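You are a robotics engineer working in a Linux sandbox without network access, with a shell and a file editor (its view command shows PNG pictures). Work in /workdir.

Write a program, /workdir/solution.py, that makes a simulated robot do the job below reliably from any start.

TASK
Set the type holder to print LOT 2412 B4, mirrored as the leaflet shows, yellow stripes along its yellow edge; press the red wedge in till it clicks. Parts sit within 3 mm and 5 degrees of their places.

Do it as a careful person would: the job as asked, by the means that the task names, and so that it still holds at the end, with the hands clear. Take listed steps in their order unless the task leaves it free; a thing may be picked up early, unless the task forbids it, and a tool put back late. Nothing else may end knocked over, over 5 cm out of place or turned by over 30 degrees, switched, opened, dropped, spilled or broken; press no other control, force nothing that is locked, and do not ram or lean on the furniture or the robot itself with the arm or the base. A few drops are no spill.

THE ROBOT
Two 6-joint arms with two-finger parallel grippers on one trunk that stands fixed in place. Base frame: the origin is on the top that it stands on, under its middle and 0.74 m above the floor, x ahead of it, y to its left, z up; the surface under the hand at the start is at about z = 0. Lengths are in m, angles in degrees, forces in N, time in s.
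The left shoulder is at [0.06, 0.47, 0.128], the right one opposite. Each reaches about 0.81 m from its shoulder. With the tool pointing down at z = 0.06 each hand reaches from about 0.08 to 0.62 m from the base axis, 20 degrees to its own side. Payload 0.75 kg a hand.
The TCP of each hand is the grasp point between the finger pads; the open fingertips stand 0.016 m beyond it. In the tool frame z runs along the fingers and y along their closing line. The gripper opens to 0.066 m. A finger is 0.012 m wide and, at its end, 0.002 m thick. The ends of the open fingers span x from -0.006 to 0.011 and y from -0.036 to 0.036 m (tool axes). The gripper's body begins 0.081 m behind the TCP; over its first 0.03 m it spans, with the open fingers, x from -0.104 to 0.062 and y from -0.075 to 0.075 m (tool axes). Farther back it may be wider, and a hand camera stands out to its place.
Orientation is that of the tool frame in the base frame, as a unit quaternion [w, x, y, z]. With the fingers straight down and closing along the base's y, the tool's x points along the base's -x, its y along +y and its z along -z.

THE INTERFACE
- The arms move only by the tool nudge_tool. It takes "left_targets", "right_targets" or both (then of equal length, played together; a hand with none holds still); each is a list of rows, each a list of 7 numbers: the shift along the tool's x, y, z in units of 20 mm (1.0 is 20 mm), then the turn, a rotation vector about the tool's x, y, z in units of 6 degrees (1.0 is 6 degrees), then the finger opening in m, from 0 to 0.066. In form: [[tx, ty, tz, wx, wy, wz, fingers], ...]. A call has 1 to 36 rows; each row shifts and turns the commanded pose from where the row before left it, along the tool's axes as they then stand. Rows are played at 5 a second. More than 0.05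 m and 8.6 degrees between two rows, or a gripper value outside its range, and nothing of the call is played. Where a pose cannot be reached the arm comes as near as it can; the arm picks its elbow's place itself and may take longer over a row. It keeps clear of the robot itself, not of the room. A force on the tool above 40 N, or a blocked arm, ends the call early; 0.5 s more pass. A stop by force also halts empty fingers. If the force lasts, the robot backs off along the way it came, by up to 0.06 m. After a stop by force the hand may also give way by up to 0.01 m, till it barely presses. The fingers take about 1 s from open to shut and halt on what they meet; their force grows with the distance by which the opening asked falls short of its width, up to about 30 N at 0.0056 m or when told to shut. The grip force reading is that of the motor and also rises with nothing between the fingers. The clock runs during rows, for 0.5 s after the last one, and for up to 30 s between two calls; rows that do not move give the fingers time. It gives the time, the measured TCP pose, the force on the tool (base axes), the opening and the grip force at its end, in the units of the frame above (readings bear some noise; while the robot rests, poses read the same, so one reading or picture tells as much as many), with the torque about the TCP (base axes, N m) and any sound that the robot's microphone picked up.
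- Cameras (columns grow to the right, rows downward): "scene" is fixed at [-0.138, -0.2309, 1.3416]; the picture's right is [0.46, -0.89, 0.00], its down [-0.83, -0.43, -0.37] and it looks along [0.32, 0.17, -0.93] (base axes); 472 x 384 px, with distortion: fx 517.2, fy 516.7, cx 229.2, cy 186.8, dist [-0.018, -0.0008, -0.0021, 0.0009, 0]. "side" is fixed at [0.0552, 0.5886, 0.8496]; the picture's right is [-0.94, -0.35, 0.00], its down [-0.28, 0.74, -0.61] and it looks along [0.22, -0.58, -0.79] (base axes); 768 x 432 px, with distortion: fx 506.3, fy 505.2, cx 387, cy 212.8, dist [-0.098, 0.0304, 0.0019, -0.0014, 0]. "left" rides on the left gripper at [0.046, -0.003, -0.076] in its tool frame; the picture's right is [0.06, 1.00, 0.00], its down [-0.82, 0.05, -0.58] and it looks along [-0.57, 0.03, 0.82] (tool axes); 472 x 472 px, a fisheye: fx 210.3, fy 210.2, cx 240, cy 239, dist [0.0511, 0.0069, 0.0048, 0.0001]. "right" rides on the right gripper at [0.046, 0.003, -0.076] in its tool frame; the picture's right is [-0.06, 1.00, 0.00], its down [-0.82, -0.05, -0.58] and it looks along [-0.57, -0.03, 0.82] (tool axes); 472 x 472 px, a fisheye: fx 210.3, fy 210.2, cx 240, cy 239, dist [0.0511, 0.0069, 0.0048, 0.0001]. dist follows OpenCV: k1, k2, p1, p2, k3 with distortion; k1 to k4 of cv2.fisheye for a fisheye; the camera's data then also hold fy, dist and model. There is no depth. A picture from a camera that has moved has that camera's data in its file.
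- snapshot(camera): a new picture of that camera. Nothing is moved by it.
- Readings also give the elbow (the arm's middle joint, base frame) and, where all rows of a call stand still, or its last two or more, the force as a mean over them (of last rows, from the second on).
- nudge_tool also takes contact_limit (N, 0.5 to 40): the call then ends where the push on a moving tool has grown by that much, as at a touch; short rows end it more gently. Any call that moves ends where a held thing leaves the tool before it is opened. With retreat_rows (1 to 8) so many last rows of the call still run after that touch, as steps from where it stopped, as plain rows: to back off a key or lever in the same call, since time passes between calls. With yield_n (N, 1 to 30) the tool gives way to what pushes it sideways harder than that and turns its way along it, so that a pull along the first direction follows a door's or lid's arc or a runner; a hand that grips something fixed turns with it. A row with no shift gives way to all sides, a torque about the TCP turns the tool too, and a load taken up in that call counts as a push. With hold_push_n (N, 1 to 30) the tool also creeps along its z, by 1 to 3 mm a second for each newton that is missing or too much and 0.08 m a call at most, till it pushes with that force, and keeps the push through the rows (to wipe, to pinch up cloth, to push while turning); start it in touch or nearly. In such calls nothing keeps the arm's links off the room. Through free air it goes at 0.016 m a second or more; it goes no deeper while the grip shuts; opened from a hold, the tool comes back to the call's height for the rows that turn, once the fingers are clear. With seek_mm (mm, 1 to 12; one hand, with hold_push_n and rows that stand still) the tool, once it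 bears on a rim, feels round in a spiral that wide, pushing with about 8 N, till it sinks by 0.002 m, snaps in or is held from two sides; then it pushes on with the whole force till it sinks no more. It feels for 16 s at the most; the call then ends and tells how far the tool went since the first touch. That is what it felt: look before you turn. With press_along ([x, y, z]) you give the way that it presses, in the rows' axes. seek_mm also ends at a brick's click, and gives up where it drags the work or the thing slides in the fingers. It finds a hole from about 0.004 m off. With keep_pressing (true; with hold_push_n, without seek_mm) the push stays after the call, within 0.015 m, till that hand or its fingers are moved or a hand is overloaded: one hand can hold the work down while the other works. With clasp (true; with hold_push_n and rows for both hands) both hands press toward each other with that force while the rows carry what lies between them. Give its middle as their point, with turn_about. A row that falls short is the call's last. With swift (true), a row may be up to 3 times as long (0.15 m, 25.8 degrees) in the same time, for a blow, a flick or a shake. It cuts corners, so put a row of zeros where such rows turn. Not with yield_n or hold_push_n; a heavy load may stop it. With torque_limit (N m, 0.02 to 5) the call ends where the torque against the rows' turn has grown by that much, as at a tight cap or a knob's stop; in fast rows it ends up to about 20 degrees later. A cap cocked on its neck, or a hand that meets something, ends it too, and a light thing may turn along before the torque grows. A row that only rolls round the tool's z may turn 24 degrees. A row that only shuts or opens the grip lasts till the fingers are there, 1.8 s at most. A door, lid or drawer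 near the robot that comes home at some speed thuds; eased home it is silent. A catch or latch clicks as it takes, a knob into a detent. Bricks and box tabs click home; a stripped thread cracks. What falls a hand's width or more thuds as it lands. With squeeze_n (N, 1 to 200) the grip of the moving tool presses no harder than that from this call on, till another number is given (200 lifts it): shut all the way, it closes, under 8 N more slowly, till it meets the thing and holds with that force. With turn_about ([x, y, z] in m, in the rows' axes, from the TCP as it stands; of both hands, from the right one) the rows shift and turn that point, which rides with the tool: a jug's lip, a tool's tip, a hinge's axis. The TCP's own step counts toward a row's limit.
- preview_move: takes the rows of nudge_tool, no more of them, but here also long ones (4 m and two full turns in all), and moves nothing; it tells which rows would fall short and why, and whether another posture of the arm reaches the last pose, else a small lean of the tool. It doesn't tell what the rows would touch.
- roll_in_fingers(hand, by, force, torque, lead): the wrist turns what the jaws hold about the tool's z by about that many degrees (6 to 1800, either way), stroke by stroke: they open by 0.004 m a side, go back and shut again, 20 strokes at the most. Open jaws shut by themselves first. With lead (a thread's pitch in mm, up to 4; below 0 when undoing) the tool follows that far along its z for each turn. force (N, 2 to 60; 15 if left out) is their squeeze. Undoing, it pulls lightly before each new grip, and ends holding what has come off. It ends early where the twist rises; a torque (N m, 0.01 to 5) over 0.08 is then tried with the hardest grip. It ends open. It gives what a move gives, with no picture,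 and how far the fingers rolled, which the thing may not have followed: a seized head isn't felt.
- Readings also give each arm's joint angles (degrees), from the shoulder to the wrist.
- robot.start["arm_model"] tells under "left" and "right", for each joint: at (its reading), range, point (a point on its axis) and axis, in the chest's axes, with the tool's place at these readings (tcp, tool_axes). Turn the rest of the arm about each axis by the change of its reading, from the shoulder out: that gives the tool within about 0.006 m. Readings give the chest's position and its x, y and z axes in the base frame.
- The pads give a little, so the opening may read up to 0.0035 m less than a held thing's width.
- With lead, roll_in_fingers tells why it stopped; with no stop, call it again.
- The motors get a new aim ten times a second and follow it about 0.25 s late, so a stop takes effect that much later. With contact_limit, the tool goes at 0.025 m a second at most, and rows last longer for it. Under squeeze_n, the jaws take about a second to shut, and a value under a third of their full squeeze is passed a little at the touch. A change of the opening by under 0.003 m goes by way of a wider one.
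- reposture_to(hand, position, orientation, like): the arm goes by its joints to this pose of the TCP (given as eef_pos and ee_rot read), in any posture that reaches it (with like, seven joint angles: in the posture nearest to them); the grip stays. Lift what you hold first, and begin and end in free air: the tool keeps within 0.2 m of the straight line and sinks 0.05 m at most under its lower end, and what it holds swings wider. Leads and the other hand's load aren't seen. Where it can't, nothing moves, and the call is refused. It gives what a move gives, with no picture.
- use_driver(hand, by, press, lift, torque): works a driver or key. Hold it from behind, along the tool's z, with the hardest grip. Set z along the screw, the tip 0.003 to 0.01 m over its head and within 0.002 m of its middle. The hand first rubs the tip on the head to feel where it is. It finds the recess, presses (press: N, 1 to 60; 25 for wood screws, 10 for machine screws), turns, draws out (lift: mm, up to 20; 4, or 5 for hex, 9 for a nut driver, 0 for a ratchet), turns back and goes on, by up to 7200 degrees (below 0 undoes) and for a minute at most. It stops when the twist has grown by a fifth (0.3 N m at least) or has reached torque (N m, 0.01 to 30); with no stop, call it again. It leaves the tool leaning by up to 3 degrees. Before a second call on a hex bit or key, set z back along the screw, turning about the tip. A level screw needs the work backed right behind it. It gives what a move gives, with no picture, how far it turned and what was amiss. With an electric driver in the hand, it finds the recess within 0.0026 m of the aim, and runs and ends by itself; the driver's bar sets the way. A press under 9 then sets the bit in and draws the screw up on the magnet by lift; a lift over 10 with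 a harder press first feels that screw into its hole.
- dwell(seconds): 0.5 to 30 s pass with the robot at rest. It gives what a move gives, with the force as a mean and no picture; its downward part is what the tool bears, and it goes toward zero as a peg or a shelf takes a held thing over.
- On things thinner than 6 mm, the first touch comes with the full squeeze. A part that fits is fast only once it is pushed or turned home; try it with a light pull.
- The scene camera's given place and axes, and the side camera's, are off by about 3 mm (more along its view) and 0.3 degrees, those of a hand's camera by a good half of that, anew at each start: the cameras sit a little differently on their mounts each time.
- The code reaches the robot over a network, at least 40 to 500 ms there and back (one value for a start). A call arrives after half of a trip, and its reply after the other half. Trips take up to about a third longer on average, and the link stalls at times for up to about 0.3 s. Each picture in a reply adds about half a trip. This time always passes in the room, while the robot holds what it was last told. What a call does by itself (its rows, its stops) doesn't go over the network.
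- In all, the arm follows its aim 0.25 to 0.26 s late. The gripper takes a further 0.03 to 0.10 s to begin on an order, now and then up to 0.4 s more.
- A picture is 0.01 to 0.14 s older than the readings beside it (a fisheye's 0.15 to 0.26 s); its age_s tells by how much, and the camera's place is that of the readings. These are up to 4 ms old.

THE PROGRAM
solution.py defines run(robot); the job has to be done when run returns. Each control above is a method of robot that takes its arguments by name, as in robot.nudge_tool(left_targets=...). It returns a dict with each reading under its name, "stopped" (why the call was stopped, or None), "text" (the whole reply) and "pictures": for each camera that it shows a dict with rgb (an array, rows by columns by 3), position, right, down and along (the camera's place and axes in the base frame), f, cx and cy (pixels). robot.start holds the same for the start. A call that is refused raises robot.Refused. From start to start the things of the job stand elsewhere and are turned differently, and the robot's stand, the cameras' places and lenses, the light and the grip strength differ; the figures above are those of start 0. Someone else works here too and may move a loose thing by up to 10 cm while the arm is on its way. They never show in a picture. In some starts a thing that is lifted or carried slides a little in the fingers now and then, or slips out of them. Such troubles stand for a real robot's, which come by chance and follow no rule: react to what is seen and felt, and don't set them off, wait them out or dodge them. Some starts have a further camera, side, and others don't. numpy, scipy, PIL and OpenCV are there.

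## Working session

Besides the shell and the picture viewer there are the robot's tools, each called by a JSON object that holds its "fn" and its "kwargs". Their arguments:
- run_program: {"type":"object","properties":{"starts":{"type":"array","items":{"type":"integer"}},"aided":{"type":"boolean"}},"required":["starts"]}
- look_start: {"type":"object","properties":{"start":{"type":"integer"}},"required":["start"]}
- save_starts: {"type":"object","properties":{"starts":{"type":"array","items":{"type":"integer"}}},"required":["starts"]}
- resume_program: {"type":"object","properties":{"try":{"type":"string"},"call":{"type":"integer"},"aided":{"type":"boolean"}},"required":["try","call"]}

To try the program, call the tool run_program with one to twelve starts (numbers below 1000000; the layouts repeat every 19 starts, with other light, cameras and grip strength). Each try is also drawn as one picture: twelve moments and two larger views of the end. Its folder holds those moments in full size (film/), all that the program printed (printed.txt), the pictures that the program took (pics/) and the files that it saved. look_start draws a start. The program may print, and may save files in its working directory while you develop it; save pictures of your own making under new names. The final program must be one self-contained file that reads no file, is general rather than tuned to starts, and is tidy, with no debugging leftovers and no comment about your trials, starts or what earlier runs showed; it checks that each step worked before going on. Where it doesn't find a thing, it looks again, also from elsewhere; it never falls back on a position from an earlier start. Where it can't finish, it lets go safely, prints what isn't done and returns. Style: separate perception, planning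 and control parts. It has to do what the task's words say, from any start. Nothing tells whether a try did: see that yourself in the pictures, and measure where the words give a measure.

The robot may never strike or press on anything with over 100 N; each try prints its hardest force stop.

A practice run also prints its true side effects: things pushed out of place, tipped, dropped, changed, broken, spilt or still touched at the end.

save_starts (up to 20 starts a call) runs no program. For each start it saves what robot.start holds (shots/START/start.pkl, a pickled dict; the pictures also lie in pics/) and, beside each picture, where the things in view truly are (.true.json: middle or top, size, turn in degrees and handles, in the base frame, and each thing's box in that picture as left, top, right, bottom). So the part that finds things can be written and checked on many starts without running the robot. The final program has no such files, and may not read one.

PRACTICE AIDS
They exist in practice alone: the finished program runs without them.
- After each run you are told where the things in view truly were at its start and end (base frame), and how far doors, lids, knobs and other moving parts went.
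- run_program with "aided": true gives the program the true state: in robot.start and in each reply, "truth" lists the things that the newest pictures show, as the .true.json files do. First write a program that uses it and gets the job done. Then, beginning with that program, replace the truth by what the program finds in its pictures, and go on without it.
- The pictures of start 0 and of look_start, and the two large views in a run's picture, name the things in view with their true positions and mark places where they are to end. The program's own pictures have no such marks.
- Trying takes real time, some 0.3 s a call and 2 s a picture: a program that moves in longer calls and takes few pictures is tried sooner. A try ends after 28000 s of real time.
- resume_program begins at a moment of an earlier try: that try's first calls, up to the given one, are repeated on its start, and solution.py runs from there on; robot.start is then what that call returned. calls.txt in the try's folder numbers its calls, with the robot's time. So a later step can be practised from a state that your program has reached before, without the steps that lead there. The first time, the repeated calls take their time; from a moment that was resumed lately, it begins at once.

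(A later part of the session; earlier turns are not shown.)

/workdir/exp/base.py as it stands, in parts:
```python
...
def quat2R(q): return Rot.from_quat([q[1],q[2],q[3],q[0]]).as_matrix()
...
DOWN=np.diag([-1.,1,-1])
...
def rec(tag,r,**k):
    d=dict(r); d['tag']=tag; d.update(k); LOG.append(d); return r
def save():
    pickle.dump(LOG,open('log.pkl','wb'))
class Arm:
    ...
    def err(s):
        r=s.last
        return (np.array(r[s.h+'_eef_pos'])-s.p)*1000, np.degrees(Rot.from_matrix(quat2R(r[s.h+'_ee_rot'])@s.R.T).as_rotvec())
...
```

View /workdir/v/a.png

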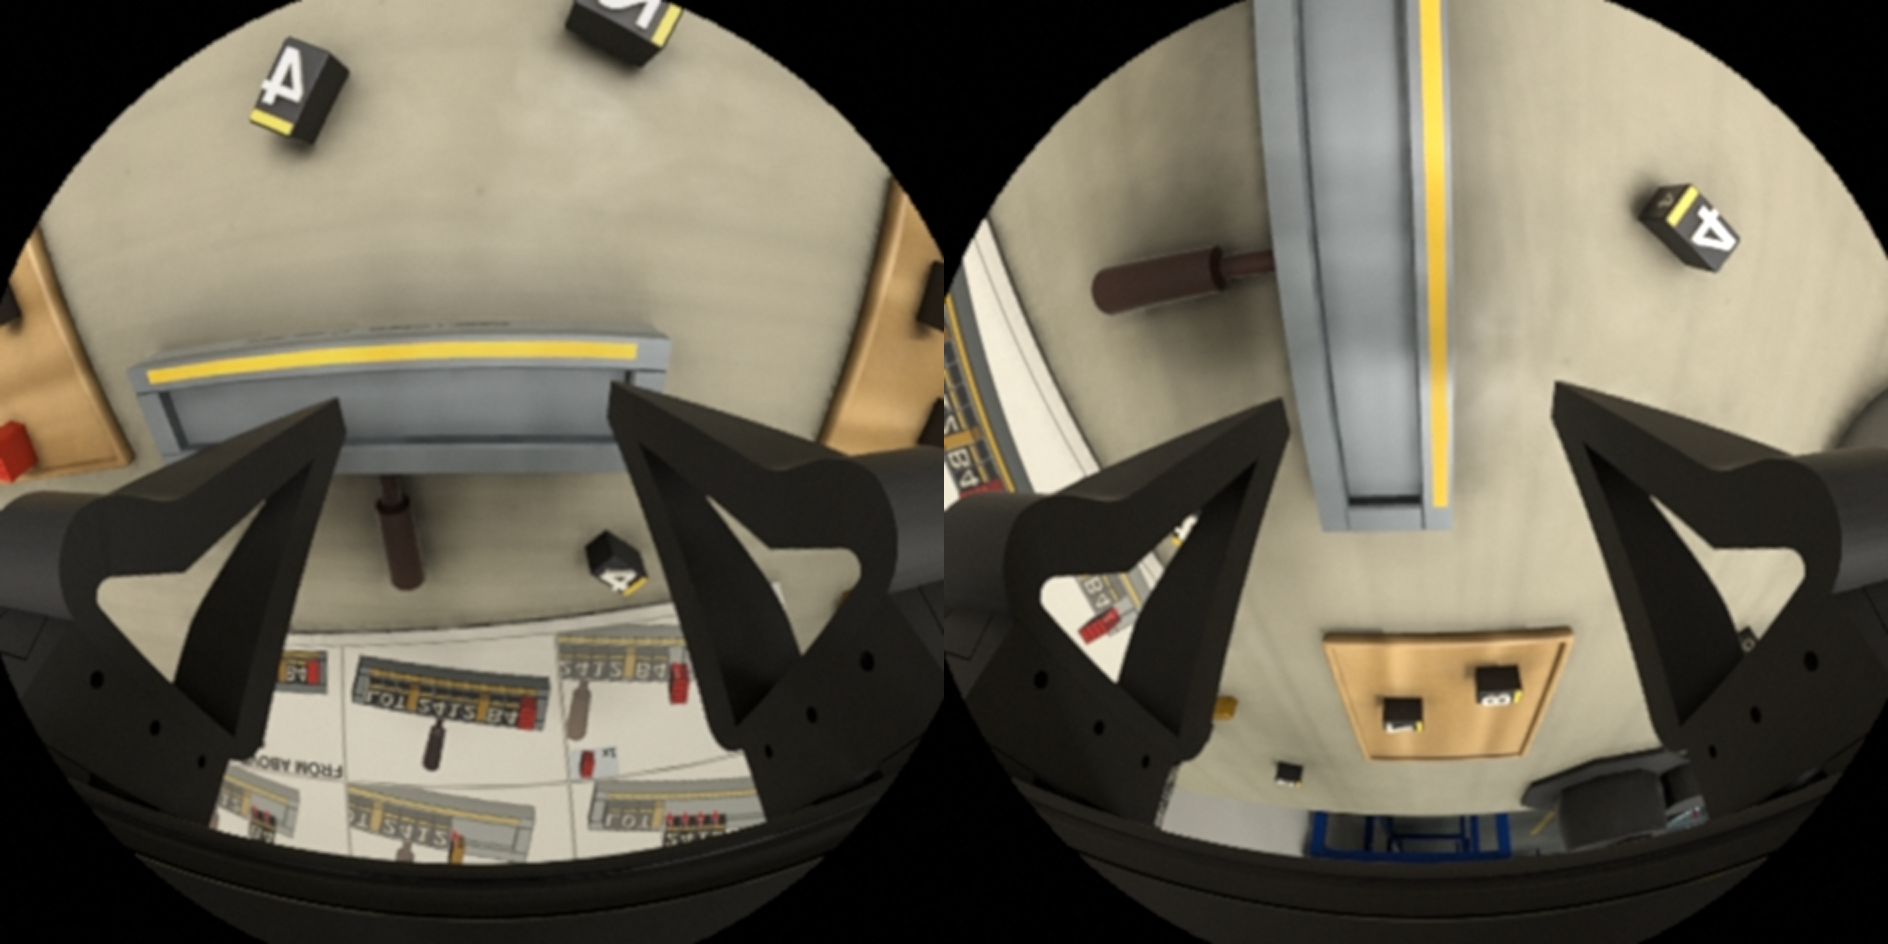

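View /workdir/v/b.png

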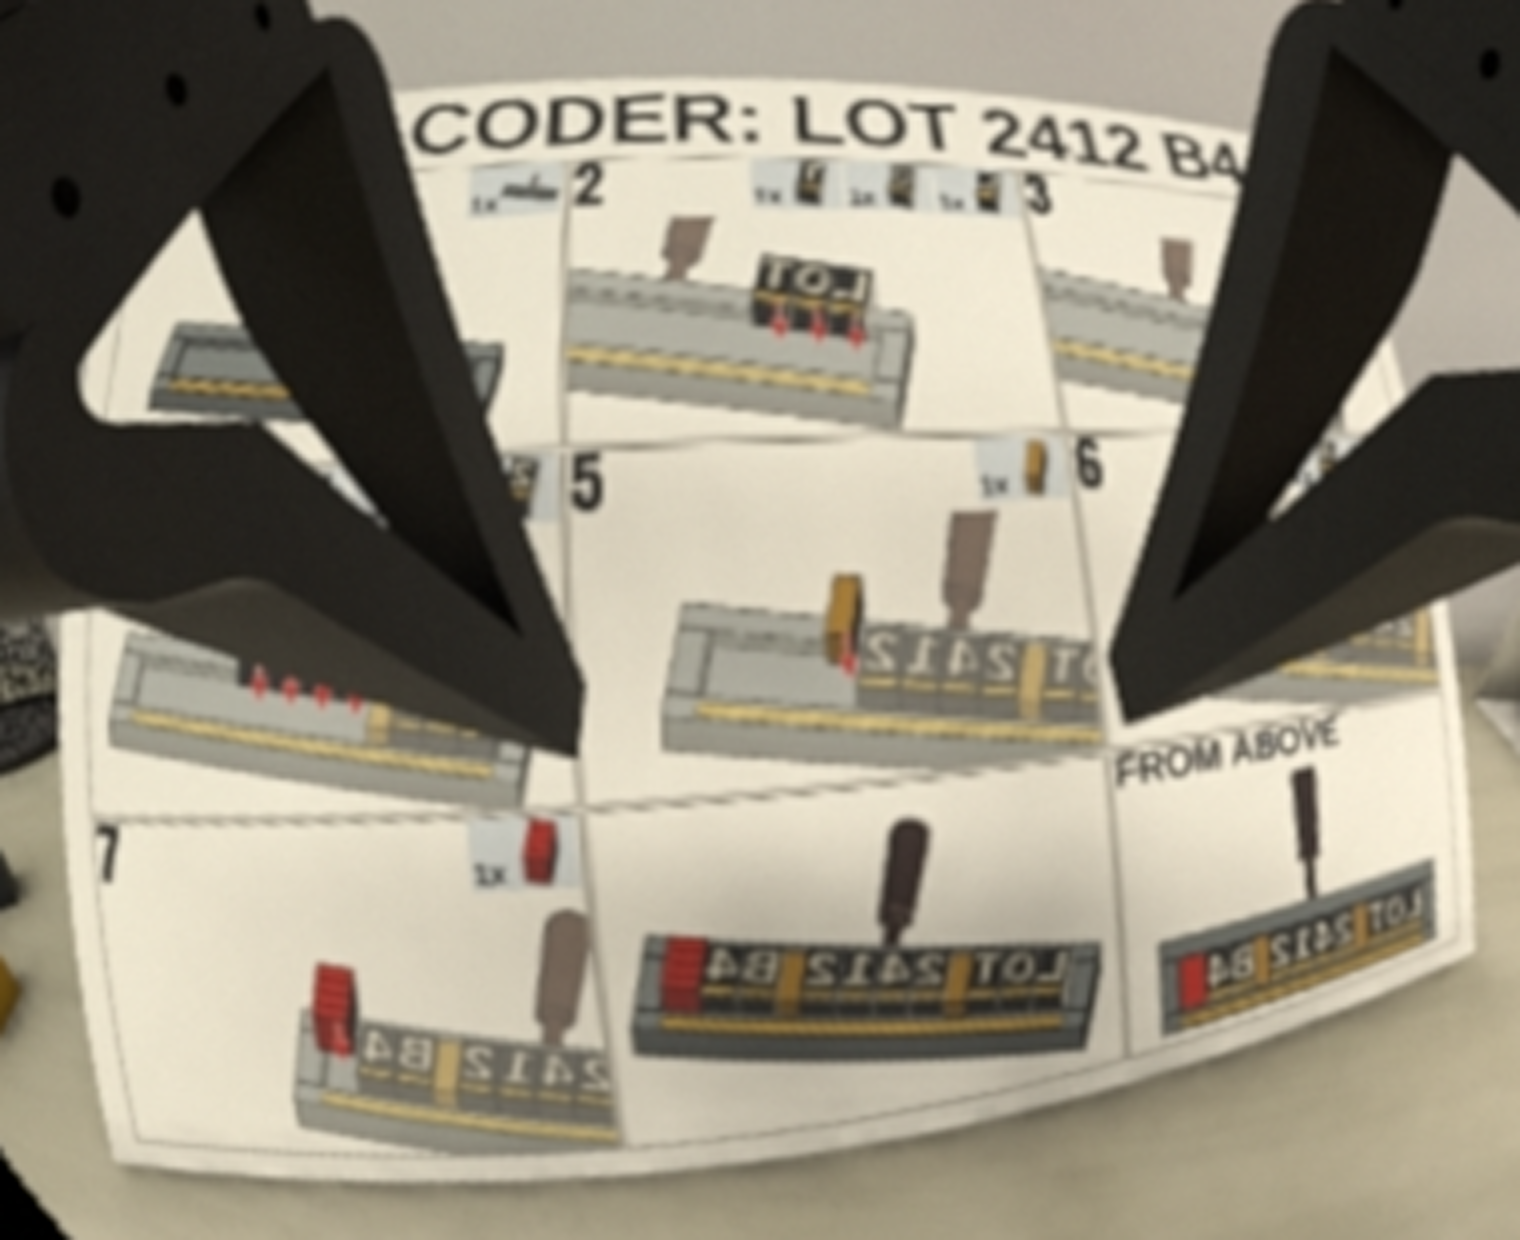

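```bash
cd /workdir; cat > exp/camtruth.py <<'E'
import numpy as np, pickle, json
from scipy.spatial.transform import Rotation as Rot
from scipy.optimize import least_squares
def proj(P,pic,R=None,c=None):
    R=np.array([pic['right'],pic['down'],pic['along']]).T if R is None else R
    c=np.array(pic['position']) if c is None else c
    X=(P-c)@R; k=pic['dist']
    if pic['model']=='fisheye':
        r=np.hypot(X[:,0],X[:,1]); th=np.arctan2(r,X[:,2]); t2=th*th
        d=th*(1+t2*(k[0]+t2*(k[1]+t2*(k[2]+t2*k[3]))))/np.maximum(r,1e-9)
        x,y=X[:,0]*d,X[:,1]*d
    else:
        a,b=X[:,0]/X[:,2],X[:,1]/X[:,2]; r2=a*a+b*b; g=1+r2*(k[0]+r2*(k[1]+r2*k[4]))
        x=a*g+2*k[2]*a*b+k[3]*(r2+2*a*a); y=b*g+k[2]*(r2+2*b*b)+2*k[3]*a*b
    return np.c_[pic['f']*x+pic['cx'],pic['fy']*y+pic['cy']]
S=np.array([[a,b,c] for a in(-.5,.5) for b in(-.5,.5) for c in(-.5,.5)])
def corners(t):
    return (S*t['size'])@Rot.from_euler('z',t['yaw'],degrees=True).as_matrix().T+t['centre']
def truecam(pic,things):
    th=[t for t in things if 'box' in t and not t['tilt'] and max(t['size'])<0.05]
    if len(th)<3: return None
    R0=Rot.from_matrix(np.array([pic['right'],pic['down'],pic['along']]).T).as_matrix(); c0=np.array(pic['position'])
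    C=[corners(t) for t in th]
    def res(x):
        R=Rot.from_rotvec(x[:3]).as_matrix()@R0; o=[]
        for t,c in zip(th,C):
            u=proj(c,pic,R,c0+x[3:]); o+=list(np.r_[u.min(0),u.max(0)]-t['box'])
        return np.array(o)
    r=least_squares(res,np.zeros(6),x_scale=[1,1,1,.2,.2,.2],loss='soft_l1')
    return Rot.from_rotvec(r.x[:3]).as_matrix()@R0,c0+r.x[3:],r.x,np.sqrt(np.mean(res(np.zeros(6))**2)),np.sqrt(np.mean(r.fun**2)),len(th)
if __name__=='__main__':
    np.set_printoptions(precision=1,suppress=True)
    for s in range(19):
        for h in ('left','right','scene'):
            pic=json.load(open(f'shots/{s}/pics/000_{h}.json')); th=json.load(open(f'shots/{s}/pics/000_{h}.true.json'))['things']
            o=truecam(pic,th)
            print(s,h,np.degrees(o[2][:3]),o[2][3:]*1000,'%.1f %.2f %d'%o[3:],'f',pic['f'],end=' | ')
        print()
    L=pickle.load(open('runs/003_start0/log.pkl','rb'))
    r=[l for l in L if l['tag']=='snap'][1]; print(r['taken'],type(r['truth']),str(r['truth'])[:400])
E
python3 exp/camtruth.py
```

```text
0 left [ 1.9  3.8 -1.2] [14.   3.8  4.3] 9.8 4.68 10 f 210.3 | 0 right [-2.4 -1.7  1.6] [-9.1 -0.5 -1.1] 9.0 4.92 10 f 210.3 | 0 scene [-0.9 -0.6 -0.1] [-10.2  16.8   3. ] 2.4 0.96 14 f 517.2 | 
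1 left [-2.8  0.4  1.8] [-9.   0.8  0.5] 11.4 4.35 11 f 210.3 | 1 right [ 1.8  0.9 -1.4] [-5.1  2.3  4.1] 9.3 3.87 10 f 210.3 | 1 scene [-0.4 -0.3 -0.2] [-9.4  2.9  4.2] 1.8 0.80 12 f 485.8 | 
2 left [-3.5 -1.8  1.1] [-7.2  4.6 -8.5] 9.8 4.05 10 f 210.3 | 2 right [ 0.5  0.4 -0.7] [ 2.9 -0.5  2.3] 4.0 3.21 13 f 210.3 | 2 scene [-0.   0.4 -0.1] [ 3.9  1.6 -0.1] 1.4 0.52 14 f 466.1 | 
3 left [-0.2 -3.3 -1.5] [-13.   -1.9  -5.2] 5.1 4.18 10 f 210.3 | 3 right [-0.2  2.4  2.3] [ 2.4 -8.1  3.2] 8.8 2.53 9 f 210.3 | 3 scene [-0.   0.3 -0.1] [10.2  5.6 -2.2] 1.4 0.83 13 f 494.4 | 
4 left [-1.8 -0.5  0.9] [-8.   2.   6.2] 6.5 3.26 13 f 210.3 | 4 right [ 1.2  1.3 -5.1] [-4.4  2.   4.1] 11.3 4.02 12 f 210.3 | 4 scene [-0.2 -0.6  0. ] [-5.6 -0.1 -2. ] 1.9 0.52 12 f 402.7 | 
5 left [-4.4  1.7  3.1] [-8.2  0.8  6.8] 16.5 2.65 11 f 210.3 | 5 right [ 1.4 -0.7  1.6] [1.  3.6 0.9] 7.7 4.95 10 f 210.3 | 5 scene [-0.3  0.1 -0.1] [1.5 6.2 4.1] 0.9 0.44 12 f 517.2 | 
6 left [-1.7  0.7 -0.3] [-3.4  3.5  3.9] 8.0 4.66 11 f 210.3 | 6 right [-2.8 -5.1  1.8] [-16.6   2.9  -7.9] 11.2 4.38 13 f 210.3 | 6 scene [-0.4 -0.7  0.1] [-7.7  1.9 -4.5] 2.8 0.53 14 f 517.2 | 
7 left [ 0.6 -0.6  0.1] [-2.2  2.6  3.9] 4.7 3.33 9 f 210.3 | 7 right [-0.8  2.4 -3.6] [ 3.6 -3.3  6.1] 9.5 4.54 11 f 210.3 | 7 scene [-0.8 -0.1  0.1] [ -1.4   7.2 -10.4] 1.9 1.07 12 f 388.1 | 
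8 left [ 3.5  0.7 -4.4] [ 1.9 -0.9 -0.3] 15.0 5.54 11 f 210.3 | 8 right [ 3.2 -1.6  0.4] [-12.8   3.1  -3.7] 11.0 3.28 11 f 210.3 | 8 scene [-0.4  0.7 -0.1] [17.2  6.4  5.7] 1.9 0.78 14 f 502.0 | 
9 left [-2.5 -3.3 -2. ] [-15.5  -1.3  -1.3] 9.7 2.81 13 f 210.3 | 9 right [ 0.   3.4 -5.4] [13.  -1.2  5.2] 13.0 5.08 12 f 210.3 | 9 scene [ 0.4 -0.1  0.3] [-3.  -7.6 -4.8] 1.3 0.51 13 f 517.2 | 
10 left [ 0.3  2.9 -0.7] [ 4.8  4.9 10.3] 7.3 3.04 14 f 210.3 | 10 right [-1.1 -4.7  0.8] [-10.3   1.4  -9. ] 6.8 3.39 10 f 210.3 | 10 scene [-0.6  0.5 -0.4] [5.  2.8 5.9] 2.5 1.30 13 f 357.8 | 
11 left [-3.6  4.2  0.4] [-2.7  9.9  8.3] 14.3 1.77 14 f 210.3 | 11 right [-1.8 -5.4  0.7] [-11.2   5.5  -5.7] 9.5 4.12 11 f 210.3 | 11 scene [-0.1 -0.6  0. ] [-11.6   0.3   7.4] 1.3 0.93 12 f 421.8 | 
12 left [ 1.9 -2.3  0.9] [-4.5 -4.8 -1.1] 7.4 3.10 13 f 210.3 | 12 right [ 4.9  2.7 -0.6] [  6.8 -13.7  -1.6] 11.6 6.33 9 f 210.3 | 12 scene [0.3 0.8 0. ] [ 9.2 -8.3  3.8] 1.8 0.50 12 f 448.7 | 
13 left [-0.6  1.2  2.1] [-0.2  0.3  4.2] 4.8 1.09 11 f 210.3 | 13 right [-0.7 -1.2 -1.1] [-10.2   1.4   0.1] 3.5 2.68 13 f 210.3 | 13 scene [-0.1 -0.   0.1] [ 3.7 -0.8  0.1] 1.6 0.93 13 f 436.3 | 
14 left [-1.1 -2.  -0.3] [-13.9  -6.9   0. ] 7.9 4.87 11 f 210.3 | 14 right [-3.2 -2.  -4.6] [-13.5   8.6  -3.6] 8.9 5.51 10 f 210.3 | 14 scene [-0.3  0.2 -0. ] [6.  2.9 0.7] 1.5 0.56 13 f 517.2 | 
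15 left [-0.2 -1.5  1.5] [-0.3 -0.5  0.2] 5.1 3.83 10 f 210.3 | 15 right [-2.8 -2.8 -0.4] [-3.6  4.5 -5.2] 8.9 1.56 9 f 210.3 | 15 scene [-0. -0. -0.] [7.5 1.9 0.4] 2.1 0.57 13 f 357.9 | 
16 left [-1.1 -1.1 -3.5] [-4.2  3.2  0.2] 6.4 2.59 14 f 210.3 | 16 right [ 0.1 -0.   0.2] [ 3.3 -0.7  2.3] 3.5 3.15 15 f 210.3 | 16 scene [ 0.1  0.4 -0. ] [ 2.6 -8.4  2.3] 2.3 0.49 15 f 423.2 | 
17 left [ 0.9 -0.1 -0.1] [23.8 -3.5 -6. ] 11.0 1.98 10 f 210.3 | 17 right [-0.3  1.2 -3. ] [-0.3 -3.7  2.7] 7.6 3.56 9 f 210.3 | 17 scene [-0.2 -0.  -0.1] [-3.9 -0.8  3.8] 1.8 0.52 14 f 484.7 | 
18 left [-0.7  1.3 -0.6] [-1.7  4.4  6. ] 7.3 4.11 12 f 210.3 | 18 right [2.7 3.5 2.9] [ 11.7 -11.3  -3. ] 9.2 3.09 12 f 210.3 | 18 scene [-0.3  1.1  0.2] [26.9  8.5  3.5] 0.8 0.65 15 f 517.2 | 
 <class 'list'> [{'name': 'type holder', 'centre': [0.285, -0.04, 0.011], 'size': [0.206, 0.127, 0.022], 'yaw': -90.0, 'tilt': 0, 'foot_top_z': [0.0, 0.022]}, {'name': 'letter l type', 'centre': [0.034, -0.108, 0.011], 'size': [0.016, 0.028, 0.022], 'yaw': 39.0, 'tilt': 0, 'foot_top_z': [0.0, 0.022]}, {'name': 'letter o type', 'centre': [0.032, 0.159, 0.011], 'size': [0.016, 0.028, 0.022], 'yaw': 46.0, 'tilt': 0,
```

```bash
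cd /workdir; cat > exp/kin.py <<'E'
import numpy as np
from scipy.spatial.transform import Rotation as Rot
def rv2R(v):
    a=np.linalg.norm(v)
    if a<1e-12: return np.eye(3)
    x,y,z=v/a; K=np.array([[0,-z,y],[z,0,-x],[-y,x,0]])
    return np.eye(3)+np.sin(a)*K+(1-np.cos(a))*K@K
def R2rv(R): return Rot.from_matrix(R).as_rotvec()
IDX=[0,1,3,4,5,6]
class Kin:
    def __init__(s,start,h):
        m=start['arm_model'][h]; c=np.array(start['chest position'])
        s.q0=np.radians(m['at'])[IDX]; s.pt=np.array(m['point'])[IDX]+c; s.ax=np.array(m['axis'])[IDX]
        s.ax/=np.linalg.norm(s.ax,axis=1)[:,None]
        s.lim=np.radians(m['range'])[IDX]; s.tcp=np.array(m['tcp'])+c
        s.R0=Rot.from_matrix(np.array(m['tool_axes']).T).as_matrix()
    def chain(s,q):
        R=np.eye(3); t=np.zeros(3); P=[];A=[]
        for i in range(6):
            P.append(R@s.pt[i]+t); A.append(R@s.ax[i])
            E=rv2R(s.ax[i]*(q[i]-s.q0[i])); t=t+R@(s.pt[i]-E@s.pt[i]); R=R@E
        return R@s.tcp+t,R@s.R0,np.array(P),np.array(A)
    def fk(s,q): return s.chain(q)[:2]
    def jac(s,q):
        p,R,P,A=s.chain(q); return np.vstack([np.cross(A,p-P).T,A.T])
    def ik(s,p,R,q):
        q=np.array(q,float)
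        for i in range(40):
            p1,R1,P,A=s.chain(q); J=np.vstack([np.cross(A,p1-P).T,0.2*A.T])
            e=np.r_[p-p1,0.2*R2rv(R@R1.T)]
            if np.linalg.norm(e)<1e-6: return q
            d=np.linalg.solve(J.T@J+1e-6*np.eye(6),J.T@e); q+=d*min(1,0.4/np.abs(d).max())
        return None
E
python3 - <<'E'
import sys; sys.path.insert(0,'exp')
from base import *; from kin import *
np.set_printoptions(precision=2,suppress=True,linewidth=200)
L=pickle.load(open('runs/003_start0/log.pkl','rb')); K=Kin(L[0],'right')
for r in L[1:]:
    if r.get('hand')=='right' and 'cmd_p' in r:
        q=np.radians(r['right_joint angles'])[IDX]; p,R=K.fk(q)
        qm=K.ik(np.array(r['right_eef_pos']),quat2R(r['right_ee_rot']),q); qc=K.ik(r['cmd_p'],r['cmd_R'],q)
        tau=K.jac(q).T@np.r_[r['right_ft_force'],r['right_ft_torque']]
        print(r['t'],np.abs(np.degrees(qm-q)).max().round(2),'qm',np.degrees(qm),'c-m',np.degrees(qc-qm),'tau',tau)
E
```

```text
1.0 0.06 qm [51.01 11.7  77.31  0.03 91.75 50.86] c-m [ 0.   -0.    0.02  0.   -0.02 -0.  ] tau [ 0.1   0.23  0.48  0.01  0.19 -0.01]
2.0 0.06 qm [51.01 11.7  77.31  0.03 91.75 50.86] c-m [ 0.   -0.    0.02  0.   -0.02 -0.  ] tau [-0.17  0.01  0.13 -0.09  0.04 -0.01]
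7.4 0.12 qm [66.16 22.16 73.6  -0.04 84.72 66.12] c-m [ 0.01  0.78 -0.59  0.08 -0.65 -0.  ] tau [ 0.42 -0.14  1.19  0.14  1.1   0.  ]
10.9 0.09 qm [66.2  22.31 73.33 -0.05 84.59 66.16] c-m [-0.03  0.63 -0.32  0.09 -0.52 -0.04] tau [ 0.51 -0.27  0.6   0.26  0.69  0.  ]
12.0 0.13 qm [66.21 22.35 73.27 -0.05 84.61 66.17] c-m [-0.04  0.59 -0.26  0.09 -0.54 -0.05] tau [ 0.2   0.39  0.85  0.12  0.54 -0.02]
13.0 0.09 qm [66.21 22.63 73.01 -0.05 84.59 66.17] c-m [-0.15  0.4  -0.14  0.09 -0.48 -0.16] tau [-0.02  0.43  1.41 -0.03  0.91 -0.02]
14.1 0.04 qm [66.14 22.64 73.03 -0.01 84.46 66.1 ] c-m [-0.2   0.48 -0.3   0.05 -0.29 -0.2 ] tau [0.1  0.6  1.24 0.08 0.72 0.  ]
15.2 0.11 qm [66.12 22.86 72.63 -0.11 84.59 66.2 ] c-m [-0.29  0.35 -0.03  0.15 -0.38 -0.41] tau [ 0.19  0.01  1.12  0.08  0.87 -0.03]
16.3 0.11 qm [66.   22.9  72.51 -0.11 84.67 66.08] c-m [-0.27  0.39 -0.05  0.15 -0.41 -0.4 ] tau [-0.38  0.75  1.71 -0.13  0.97  0.02]
17.3 0.06 qm [65.83 23.02 72.45 -0.01 84.66 65.9 ] c-m [-0.21  0.36 -0.12  0.05 -0.34 -0.33] tau [-0.07  0.42  1.34 -0.02  0.85  0.01]
18.4 0.19 qm [65.75 23.12 72.21 -0.11 84.75 65.83] c-m [-0.25  0.34 -0.03  0.15 -0.38 -0.37] tau [0.11 0.97 1.81 0.05 0.92 0.  ]
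19.5 0.12 qm [65.69 23.2  72.18 -0.11 84.7  65.77] c-m [-0.29  0.35 -0.13  0.15 -0.28 -0.42] tau [ 0.02 -0.    1.12  0.01  0.89  0.02]
20.6 0.06 qm [65.58 23.21 72.11 -0.06 84.65 65.66] c-m [-0.3   0.43 -0.21  0.1  -0.18 -0.42] tau [0.17 0.7  1.5  0.13 0.8  0.01]
21.6 0.08 qm [65.58 23.24 72.05 -0.06 84.69 65.65] c-m [-0.18  0.32 -0.    0.1  -0.27 -0.31] tau [ 0.28 -0.07  0.21  0.12  0.21  0.01]
22.7 0.07 qm [65.57 23.25 72.05 -0.06 84.68 65.64] c-m [-0.06  0.22  0.13  0.1  -0.3  -0.19] tau [-0.15 -0.34 -0.   -0.05  0.19  0.02]
23.8 0.07 qm [65.57 23.27 72.04 -0.06 84.67 65.65] c-m [ 0.04  0.11  0.29  0.1  -0.35 -0.08] tau [-0.5   0.2   0.35 -0.18  0.2   0.01]
24.9 0.1 qm [65.6  23.34 71.94 -0.11 84.8  65.68] c-m [ 0.12 -0.05  0.52  0.15 -0.53 -0.01] tau [-0.12 -0.28 -0.25  0.    0.    0.01]
25.9 0.1 qm [65.8  23.35 71.97 -0.11 84.76 65.77] c-m [ 0.03 -0.14  0.63  0.15 -0.54  0.02] tau [ 0.05 -0.56 -0.66  0.01 -0.24 -0.03]
27.0 0.13 qm [65.88 23.36 71.99 -0.16 84.83 65.85] c-m [ 0.06 -0.24  0.75  0.2  -0.67  0.04] tau [ 0.07 -0.65 -0.86  0.1  -0.33 -0.02]
28.1 0.15 qm [65.92 23.38 72.21 -0.1  84.75 65.89] c-m [ 0.13 -0.35  0.66  0.14 -0.63  0.12] tau [ 0.29 -0.41 -0.81  0.14 -0.42 -0.  ]
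29.1 0.2 qm [66.08 23.39 72.2  -0.1  84.74 66.05] c-m [ 0.08 -0.45  0.8   0.14 -0.67  0.07] tau [ 0.04 -0.39 -0.86  0.04 -0.45 -0.01]
30.2 0.08 qm [66.18 23.32 72.36 -0.1  84.66 66.15] c-m [ 0.03 -0.18  0.34  0.14 -0.48  0.02] tau [-0.26 -0.23 -0.05 -0.14  0.09 -0.03]
31.3 0.07 qm [66.18 23.32 72.34 -0.1  84.67 66.15] c-m [ 0.08  0.02  0.05  0.14 -0.38  0.07] tau [-0.13  0.17  0.69 -0.05  0.44 -0.03]
32.4 0.11 qm [66.2  23.35 72.28 -0.1  84.71 66.17] c-m [ 0.11  0.18 -0.19  0.14 -0.3   0.1 ] tau [-0.02  0.37  0.83 -0.    0.46  0.01]
33.5 0.07 qm [66.19 23.33 72.04 -0.11 84.71 66.16] c-m [ 0.17  0.4  -0.27  0.15 -0.19  0.15] tau [-0.23  0.65  1.69 -0.09  1.   -0.01]
34.5 0.06 qm [66.29 23.4  71.81 -0.06 84.76 66.26] c-m [ 0.12  0.52 -0.35  0.11 -0.13  0.11] tau [-0.28  0.09  1.25 -0.11  0.9   0.  ]
35.6 0.19 qm [66.42 23.9  71.11 -0.11 85.07 66.38] c-m [ 0.04  0.22  0.04  0.15 -0.31  0.03] tau [-0.06  0.58  1.52 -0.01  0.88 -0.03]
36.7 0.09 qm [66.45 24.09 70.81 -0.11 85.18 66.41] c-m [ 0.06  0.23  0.02  0.15 -0.31  0.05] tau [0.09 0.4  1.38 0.04 0.9  0.  ]
37.7 0.13 qm [66.48 24.27 70.48 -0.11 85.33 66.45] c-m [ 0.07  0.24  0.03  0.15 -0.34  0.06] tau [0.22 0.2  1.32 0.08 0.92 0.01]
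38.8 0.19 qm [66.49 24.31 70.39 -0.11 85.39 66.46] c-m [ 0.02  0.01  0.45  0.15 -0.51  0.  ] tau [ 0.07  0.29  0.82  0.04  0.49 -0.02]
39.9 0.2 qm [66.49 24.33 70.35 -0.11 85.4  66.46] c-m [-0.04 -0.21  0.79  0.15 -0.64 -0.05] tau [-0.43 -0.38 -0.32 -0.15 -0.04 -0.01]
41.0 0.14 qm [66.5  24.3  70.43 -0.11 85.34 66.47] c-m [-0.09 -0.38  1.03  0.15 -0.71 -0.1 ] tau [ 0.11 -0.46 -0.72  0.03 -0.35  0.01]
42.0 0.21 qm [66.51 24.39 70.74 -0.14 85.31 66.48] c-m [-0.15 -0.66  1.03  0.18 -0.79 -0.16] tau [ 0.26 -0.58 -0.91  0.16 -0.43  0.02]
43.1 0.04 qm [66.47 24.27 71.3  -0.08 85.03 66.44] c-m [-0.16 -0.74  0.79  0.12 -0.62 -0.17] tau [-0.38 -0.41 -1.12 -0.18 -0.65  0.01]
44.2 0.07 qm [66.46 24.25 71.73 -0.07 84.87 66.42] c-m [-0.19 -0.92  0.67  0.11 -0.58 -0.2 ] tau [ 0.63 -0.57 -1.21  0.27 -0.65  0.02]
45.2 0.06 qm [66.43 24.24 72.21 -0.06 84.65 66.39] c-m [-0.21 -1.1   0.49  0.1  -0.47 -0.22] tau [-0.16  0.07 -1.18 -0.05 -0.95 -0.01]
46.3 0.1 qm [66.41 24.17 72.4  -0.06 84.53 66.37] c-m [-0.24 -1.23  0.61  0.1  -0.47 -0.25] tau [ 0.14 -0.41 -1.17  0.07 -0.68 -0.  ]
47.4 0.06 qm [66.38 24.15 72.42 -0.06 84.54 66.45] c-m [-0.21 -1.22  0.43  0.1  -0.29 -0.33] tau [-0.05 -0.22 -0.69  0.01 -0.46 -0.  ]
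48.5 0.07 qm [66.36 24.13 72.42 -0.06 84.55 66.44] c-m [-0.19 -1.23  0.27  0.1  -0.12 -0.32] tau [ 0.31  0.17 -0.47  0.13 -0.55 -0.  ]
49.5 0.09 qm [66.39 24.11 72.46 -0.15 84.74 66.48] c-m [-0.23 -1.23  0.07  0.19 -0.14 -0.36] tau [ 0.37  0.32 -0.17  0.19 -0.36  0.02]
50.6 0.07 qm [66.38 24.11 72.4  -0.15 84.8  66.47] c-m [-0.21 -1.25 -0.03  0.19 -0.01 -0.35] tau [ 0.12  0.56 -0.18  0.06 -0.5  -0.  ]
51.7 0.12 qm [66.37 24.14 72.18 -0.14 85.25 66.45] c-m [-0.2  -1.3   0.03  0.18 -0.28 -0.33] tau [ 0.04  0.47  0.33  0.03 -0.04  0.01]
52.8 0.09 qm [66.36 24.09 72.18 -0.14 85.29 66.44] c-m [-0.19 -1.27 -0.13  0.18 -0.14 -0.32] tau [ 0.13  0.64  0.27  0.05 -0.19 -0.01]
53.8 0.08 qm [66.36 24.04 72.18 -0.18 85.46 66.45] c-m [-0.19 -1.23 -0.3   0.22 -0.13 -0.33] tau [0.38 0.59 0.66 0.14 0.17 0.01]
54.9 0.08 qm [66.35 24.01 72.12 -0.18 85.54 66.43] c-m [-0.18 -1.22 -0.4   0.22 -0.03 -0.31] tau [ 0.11  0.69  0.82  0.01  0.26 -0.01]
56.0 0.04 qm [66.32 23.99 72.01 -0.14 85.56 66.4 ] c-m [-0.15 -1.19 -0.13  0.18 -0.23 -0.28] tau [0.15 0.81 0.89 0.07 0.27 0.01]
57.0 0.14 qm [66.32 24.03 71.86 -0.14 85.68 66.4 ] c-m [-0.15 -1.21  0.19  0.18 -0.53 -0.28] tau [ 0.26  0.06 -0.11  0.1  -0.09 -0.02]
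58.1 0.1 qm [66.31 23.94 71.93 -0.2  85.55 66.4 ] c-m [-0.14 -1.09  0.28  0.24 -0.58 -0.28] tau [ 0.24  0.32 -0.23  0.09 -0.32 -0.01]
59.2 0.18 qm [66.29 24.02 71.81 -0.1  85.38 66.37] c-m [-0.12 -1.16  0.56  0.15 -0.59 -0.25] tau [ 0.12 -0.06 -0.65  0.01 -0.45 -0.03]
60.3 0.13 qm [66.31 23.99 71.87 -0.16 85.21 66.39] c-m [-0.14 -1.1   0.66  0.2  -0.6  -0.27] tau [-0.17 -0.61 -1.15 -0.07 -0.57 -0.03]
61.4 0.07 qm [66.29 23.91 71.99 -0.12 85.06 66.37] c-m [-0.12 -1.    0.7   0.16 -0.63 -0.25] tau [ 0.12 -0.28 -0.84  0.07 -0.48 -0.  ]
62.4 0.12 qm [66.27 23.88 72.05 -0.07 84.92 66.35] c-m [-0.1  -0.96  0.8   0.11 -0.67 -0.23] tau [ 0.36 -0.2  -1.02  0.17 -0.66 -0.03]
63.5 0.1 qm [66.27 23.88 72.07 -0.07 84.9  66.35] c-m [-0.1  -0.94  0.94  0.11 -0.83 -0.23] tau [ 0.06 -0.16 -0.67 -0.   -0.41 -0.01]
65.4 0.08 qm [64.17 27.69 79.94 -0.13 71.94 64.28] c-m [-0.19  0.43  0.32  0.17 -0.29 -0.36] tau [ 0.28 -0.71 -0.61  0.09 -0.08 -0.03]
69.8 0.09 qm [ 64.09  27.89  80.17  -0.29  71.94 -25.71] c-m [-0.1   0.23  0.08  0.27 -0.28 -0.35] tau [ 0.36 -0.09  0.16  0.18  0.2   0.01]
74.4 0.1 qm [ 66.75  24.14  80.81 -25.02  67.12  74.6 ] c-m [-0.09  0.23 -0.62  0.14 -0.06  0.15] tau [-0.47  0.52  1.22  0.09  0.67 -0.01]
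76.8 0.18 qm [ 61.97  24.12  73.92 -32.78  67.6   70.82] c-m [-0.18  0.62 -0.67 -0.34 -0.07 -0.08] tau [-0.82 -0.18  0.99  0.07  0.96  0.05]
```

```bash
cd /workdir; cat > exp/arm.py <<'E'
from base import *; from kin import *
np.set_printoptions(precision=2,suppress=True,linewidth=200)
class JArm(Arm):
    def __init__(s,robot,h):
        super().__init__(robot,h); s.K=Kin(robot.start,h); s.q=s.K.ik(s.p,s.R,s.K.q0); s.sg=1 if h=='right' else -1
    def solve(s,p,R):
        sh=s.K.pt[1]; w=np.array(p)-0.2*R[:,2]; d=w-sh; r=np.hypot(*d[:2]); D=np.linalg.norm(d)
        if D>0.6: return None
        a=np.arctan2(d[1],d[0]); L1,L2=0.30594,0.3
        q2=np.arctan2(r,d[2])-np.arccos((L1*L1+D*D-L2*L2)/(2*L1*D)); e=np.pi-np.arccos((L1*L1+L2*L2-D*D)/(2*L1*L2))
        q=np.array([s.sg*a,q2-0.1974,e+0.1974,0,np.pi-q2-e,0])
        y=np.arctan2(R[1,1],R[0,1])-np.pi/2
        q[5]=(s.sg*(a-y)+np.pi)%(2*np.pi)-np.pi
        q=s.K.ik(np.array(p),R,q)
        if q is None: return None
        q[5]=(q[5]+np.pi)%(2*np.pi)-np.pi
        if (q<s.K.lim[:,0]+0.05).any() or (q>s.K.lim[:,1]-0.05).any(): return None
        return q
    def play(s,Q,w=None,tag='go',**k):
        rows=[]
        for q in Q:
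            p,R=s.K.fk(q); rows+=s.rows(p,R,w,n=1)
        s.q=np.array(Q[-1])
        for i in range(0,len(rows),36):
            r=s.robot.nudge_tool(**{s.h+'_targets':rows[i:i+36]},**k)
            s.last=rec(tag,r,cmd_p=s.p.copy(),cmd_R=s.R.copy(),hand=s.h,qc=s.q.copy())
        return r
    def path(s,q1,q0=None):
        q0=s.q if q0 is None else q0
        n=1
        while True:
            Q=[q0+(q1-q0)*i/n for i in range(n+1)]; T=[s.K.fk(q) for q in Q]
            if all(np.linalg.norm(a[0]-b[0])<0.04 and np.linalg.norm(R2rv(a[1].T@b[1]))<np.radians(8) for a,b in zip(T,T[1:])): return Q[1:]
            n+=1
    def dither(s,q,amp=1,n=6,hold=1):
        a=np.radians([0.3,0.9,-0.9,0.3,0.4,0.3])*amp
        return [q+a*(-1)**i*(1-i/n) for i in range(n) for _ in range(hold)]+[q]
    def qm(s):
        r=s.last; return s.K.ik(np.array(r[s.h+'_eef_pos']),quat2R(r[s.h+'_ee_rot']),np.radians(r[s.h+'_joint angles'])[IDX])
    def jshow(s,tag):
        e,a=s.err(); print(tag,s.last['t'],'e',e,'c-m',np.degrees(s.q-s.qm()),s.last['stopped'])
    def via(s,p,R,z=0.16,w=None,settle=True):
        q1=s.solve(p,R)
        if q1 is None: return False
        qa=s.solve([*s.p[:2],max(z,s.p[2])],s.R); qb=s.solve([p[0],p[1],max(z,p[2])],R)
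        qa=s.q if qa is None else qa; qb=q1 if qb is None else qb
        Q=s.path(qa)+s.path(qb,qa)+s.path(q1,qb)
        s.play(Q+([q1]+s.dither(q1,2,8)+[q1] if settle else [q1,q1]),w); return True
E
cat > solution.py <<'E'
import sys; sys.path.insert(0,'/workdir/exp')
from arm import *
def run(robot):
    rec('start',robot.start)
    A=JArm(robot,'right'); B=JArm(robot,'left')
    B.via([0.25,0.42,0.2],DOWN,settle=False)
    q=A.solve([0.25,-0.04,0.12],DOWN); A.play(A.path(q))
    rng=np.random.default_rng(0)
    offs=[np.radians(2)*np.array(v) for v in ([1,1,1,1,1,1],[-1,-1,-1,-1,-1,-1],[1,1,-1,-1,1,-1],[-1,-1,1,1,-1,1])]
    for name,amp,n,hold in (('none',0,1,1),('a1n6',1,6,1),('a2n8',2,8,1),('a3n10',3,10,1),('a2n14',2,14,1),('a1.5n8h2',1.5,8,2),('a1n6h3',1.2,8,3)):
        for o in offs:
            A.play([q+o/2,q+o,q+o,q+o,q+o/2,q,q]+A.dither(q,amp,n,hold),tag=name); A.jshow(name)
    r=robot.reposture_to(hand='right',position=[0.25,-0.04,0.12],orientation=[0,0,1,0]); A.last=r; A.jshow('reposture'); print(r['text'][-300:])
    for o in offs:
        A.play([q+o/2,q+o,q+o,q+o,q+o/2,q,q]+A.dither(q,2,14,1),tag=name); A.jshow('after')
    save()
E
```

```text
(no output)
```

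{"fn": "run_program", "kwargs": {"starts": [0]}}

```text
start 0: the program ran to its end; ended at 160 s after 35 calls; force stops 0; side effects: none; picture: runs/004_start0/film.png
truly, at the start (base frame, m): type holder middle [0.285, -0.04, 0.011], turned -90.0 degrees; letter l type middle [0.034, -0.108, 0.011], turned 39.0 degrees; letter o type middle [0.032, 0.159, 0.011], turned 46.0 degrees; letter t type middle [0.493, 0.275, 0.011], turned -134.0 degrees; brass space middle [0.107, 0.139, 0.009], turned 82.0 degrees; figure two type middle [0.335, -0.19, 0.011], turned -111.0 degrees; figure four type middle [0.182, -0.097, 0.011], turned 58.0 degrees; figure one type middle [0.426, 0.372, 0.011], turned -110.0 degrees; figure two type middle [0.162, 0.0, 0.011], turned 155.0 degrees; brass space middle [0.445, 0.22, 0.009], turned 109.0 degrees; letter b type middle [0.143, 0.08, 0.011], turned -50.0 degrees; figure four type middle [0.378, 0.021, 0.011], turned 142.0 degrees; lock wedge middle [0.3, -0.325, 0.018], turned -104.0 degrees; figure seven type middle [0.293, 0.195, 0.016], turned -90.0 degrees; type case middle [0.262, 0.215, 0.005], turned -90.0 degrees; figure eight type middle [0.231, 0.155, 0.016], turned -90.0 degrees
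truly, at the end (base frame, m): type holder middle [0.285, -0.04, 0.011], turned -90.0 degrees; letter l type middle [0.034, -0.108, 0.011], turned 39.0 degrees; letter o type middle [0.032, 0.159, 0.011], turned 46.0 degrees; letter t type middle [0.493, 0.275, 0.011], turned -134.0 degrees; brass space middle [0.107, 0.139, 0.009], turned 82.0 degrees; figure two type middle [0.335, -0.19, 0.011], turned -111.0 degrees; figure four type middle [0.182, -0.097, 0.011], turned 58.0 degrees; figure one type middle [0.426, 0.372, 0.011], turned -110.0 degrees; figure two type middle [0.162, 0.0, 0.011], turned 155.0 degrees; brass space middle [0.445, 0.22, 0.009], turned 109.0 degrees; letter b type middle [0.143, 0.08, 0.011], turned -50.0 degrees; figure four type middle [0.378, 0.021, 0.011], turned 142.0 degrees; lock wedge middle [0.3, -0.325, 0.018], turned -104.0 degrees; figure eight type middle [0.231, 0.155, 0.016], turned -90.0 degrees; figure three type middle [0.217, -0.277, 0.016], turned -85.0 degrees; figure seven type middle [0.293, 0.195, 0.016], turned -90.0 degrees
.08] None
a1n6 23.2 e [0.8 1.2 0.2] c-m [-0.06 -0.21  0.38  0.21 -0.07 -0.21] None
a1n6 26.9 e [ 0.6  0.  -9.3] c-m [-0.17 -1.32  0.3   0.56 -0.24 -0.17] None
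a1n6 30.6 e [-0.5  0.1  0.8] c-m [-0.12  0.01  0.14  0.15 -0.21 -0.27] None
a2n8 34.7 e [-0.1  0.  -8.8] c-m [-0.05 -1.12  0.07  0.1  -0.04 -0.08] None
a2n8 38.7 e [ 0.5 -0.6 -3.9] c-m [ 0.03 -0.49  0.02  0.13 -0.1   0.01] None
a2n8 42.8 e [ 0.4  0.7 -9. ] c-m [-0.05 -1.37  0.44  0.15 -0.26  0.15] None
a2n8 46.9 e [ 0.9  0.3 -2.6] c-m [ 0.07 -0.49  0.27  0.04 -0.15  0.06] None
a3n10 51.4 e [ 1.1  1.  -5.9] c-m [-0.08 -1.1   0.62  0.38 -0.35 -0.04] None
a3n10 55.9 e [ 0.6  0.4 -5.3] c-m [-0.05 -0.89  0.39  0.22 -0.28  0.02] None
a3n10 60.4 e [ 0.7 -0.4 -6.7] c-m [ 0.03 -1.09  0.44  0.15 -0.54  0.  ] None
a3n10 64.8 e [ 1.1  0.2 -4.3] c-m [-0.   -0.92  0.64  0.27 -0.6  -0.05] None
a2n14 70.1 e [ 0.4 -0.5 -8. ] c-m [ 0.03 -1.21  0.38  0.09 -0.5  -0.1 ] None
a2n14 75.4 e [ 0.9 -0.1 -3.4] c-m [ 0.03 -0.67  0.4   0.18 -0.41 -0.12] None
a2n14 80.7 e [ 1.4  0.9 -6.9] c-m [ 0.02 -1.29  0.72  0.21 -0.47  0.1 ] None
a2n14 86.0 e [ 1.4  1.  -2.7] c-m [-0.03 -0.92  0.95  0.33 -0.76  0.02] None
a1.5n8h2 91.7 e [ 1.2  1.  -5.2] c-m [-0.03 -1.12  0.77  0.27 -0.54 -0.08] None
a1.5n8h2 97.3 e [ 1.1  1.  -1.9] c-m [-0.06 -0.87  1.02  0.33 -0.88 -0.13] None
a1.5n8h2 103.0 e [ 0.8  1.2 -2.8] c-m [-0.06 -0.95  0.97  0.22 -0.81 -0.33] None
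a1.5n8h2 108.7 e [ 1.3  1.6 -3.8] c-m [ 0.06 -0.99  0.84  0.02 -0.47 -0.06] None
a1n6h3 116.0 e [ 1.4  1.7 -3.3] c-m [-0.03 -0.93  0.85  0.23 -0.44 -0.19] None
a1n6h3 123.3 e [ 1.7  1.4 -3.7] c-m [-0.02 -1.06  0.98  0.33 -0.65 -0.19] None
a1n6h3 130.6 e [ 2.   1.3 -4. ] c-m [ 0.07 -1.11  1.    0.22 -0.67  0.02] None
a1n6h3 137.9 e [ 2.3  1.9 -2.9] c-m [ 0.09 -1.13  1.25  0.18 -0.79  0.05] None
reposture 139.0 e [ 0.9 -0.9 -8.8] c-m [ 0.08 -1.11  0.05  0.15 -0.13  0.05] None
1.0, 2.2, 0.5]
right_ft_torque: [-0.08, 0.01, 0.02]
right_width: 0.0661
right_finger_force: 0.1
right_joint angles: [66.1, 25.0, 0.0, 77.3, -0.2, 79.0, 66.1]
right_elbow: [0.133, -0.3052, 0.375]
chest position: [0.0001, -0.0001, 0.1278]
chest axes: [[1.0, 0.0, 0.0], [0.0, 1.0, 0.0], [0.0, 0.0, 1.0]]
after 144.2 e [ -0.3  -1.9 -17.7] c-m [ 0.06 -1.98 -0.29 -0.    0.02 -0.05] None
after 149.5 e [ -0.4  -1.8 -11.6] c-m [ 0.06 -1.28 -0.22 -0.03 -0.14 -0.17] None
after 154.8 e [ -0.9  -1.3 -17. ] c-m [ 0.01 -2.04 -0.06 -0.11 -0.2  -0.08] None
after 160.1 e [ -0.9  -2.2 -11.5] c-m [ 0.02 -1.16 -0.39 -0.03 -0.08  0.02] None
```

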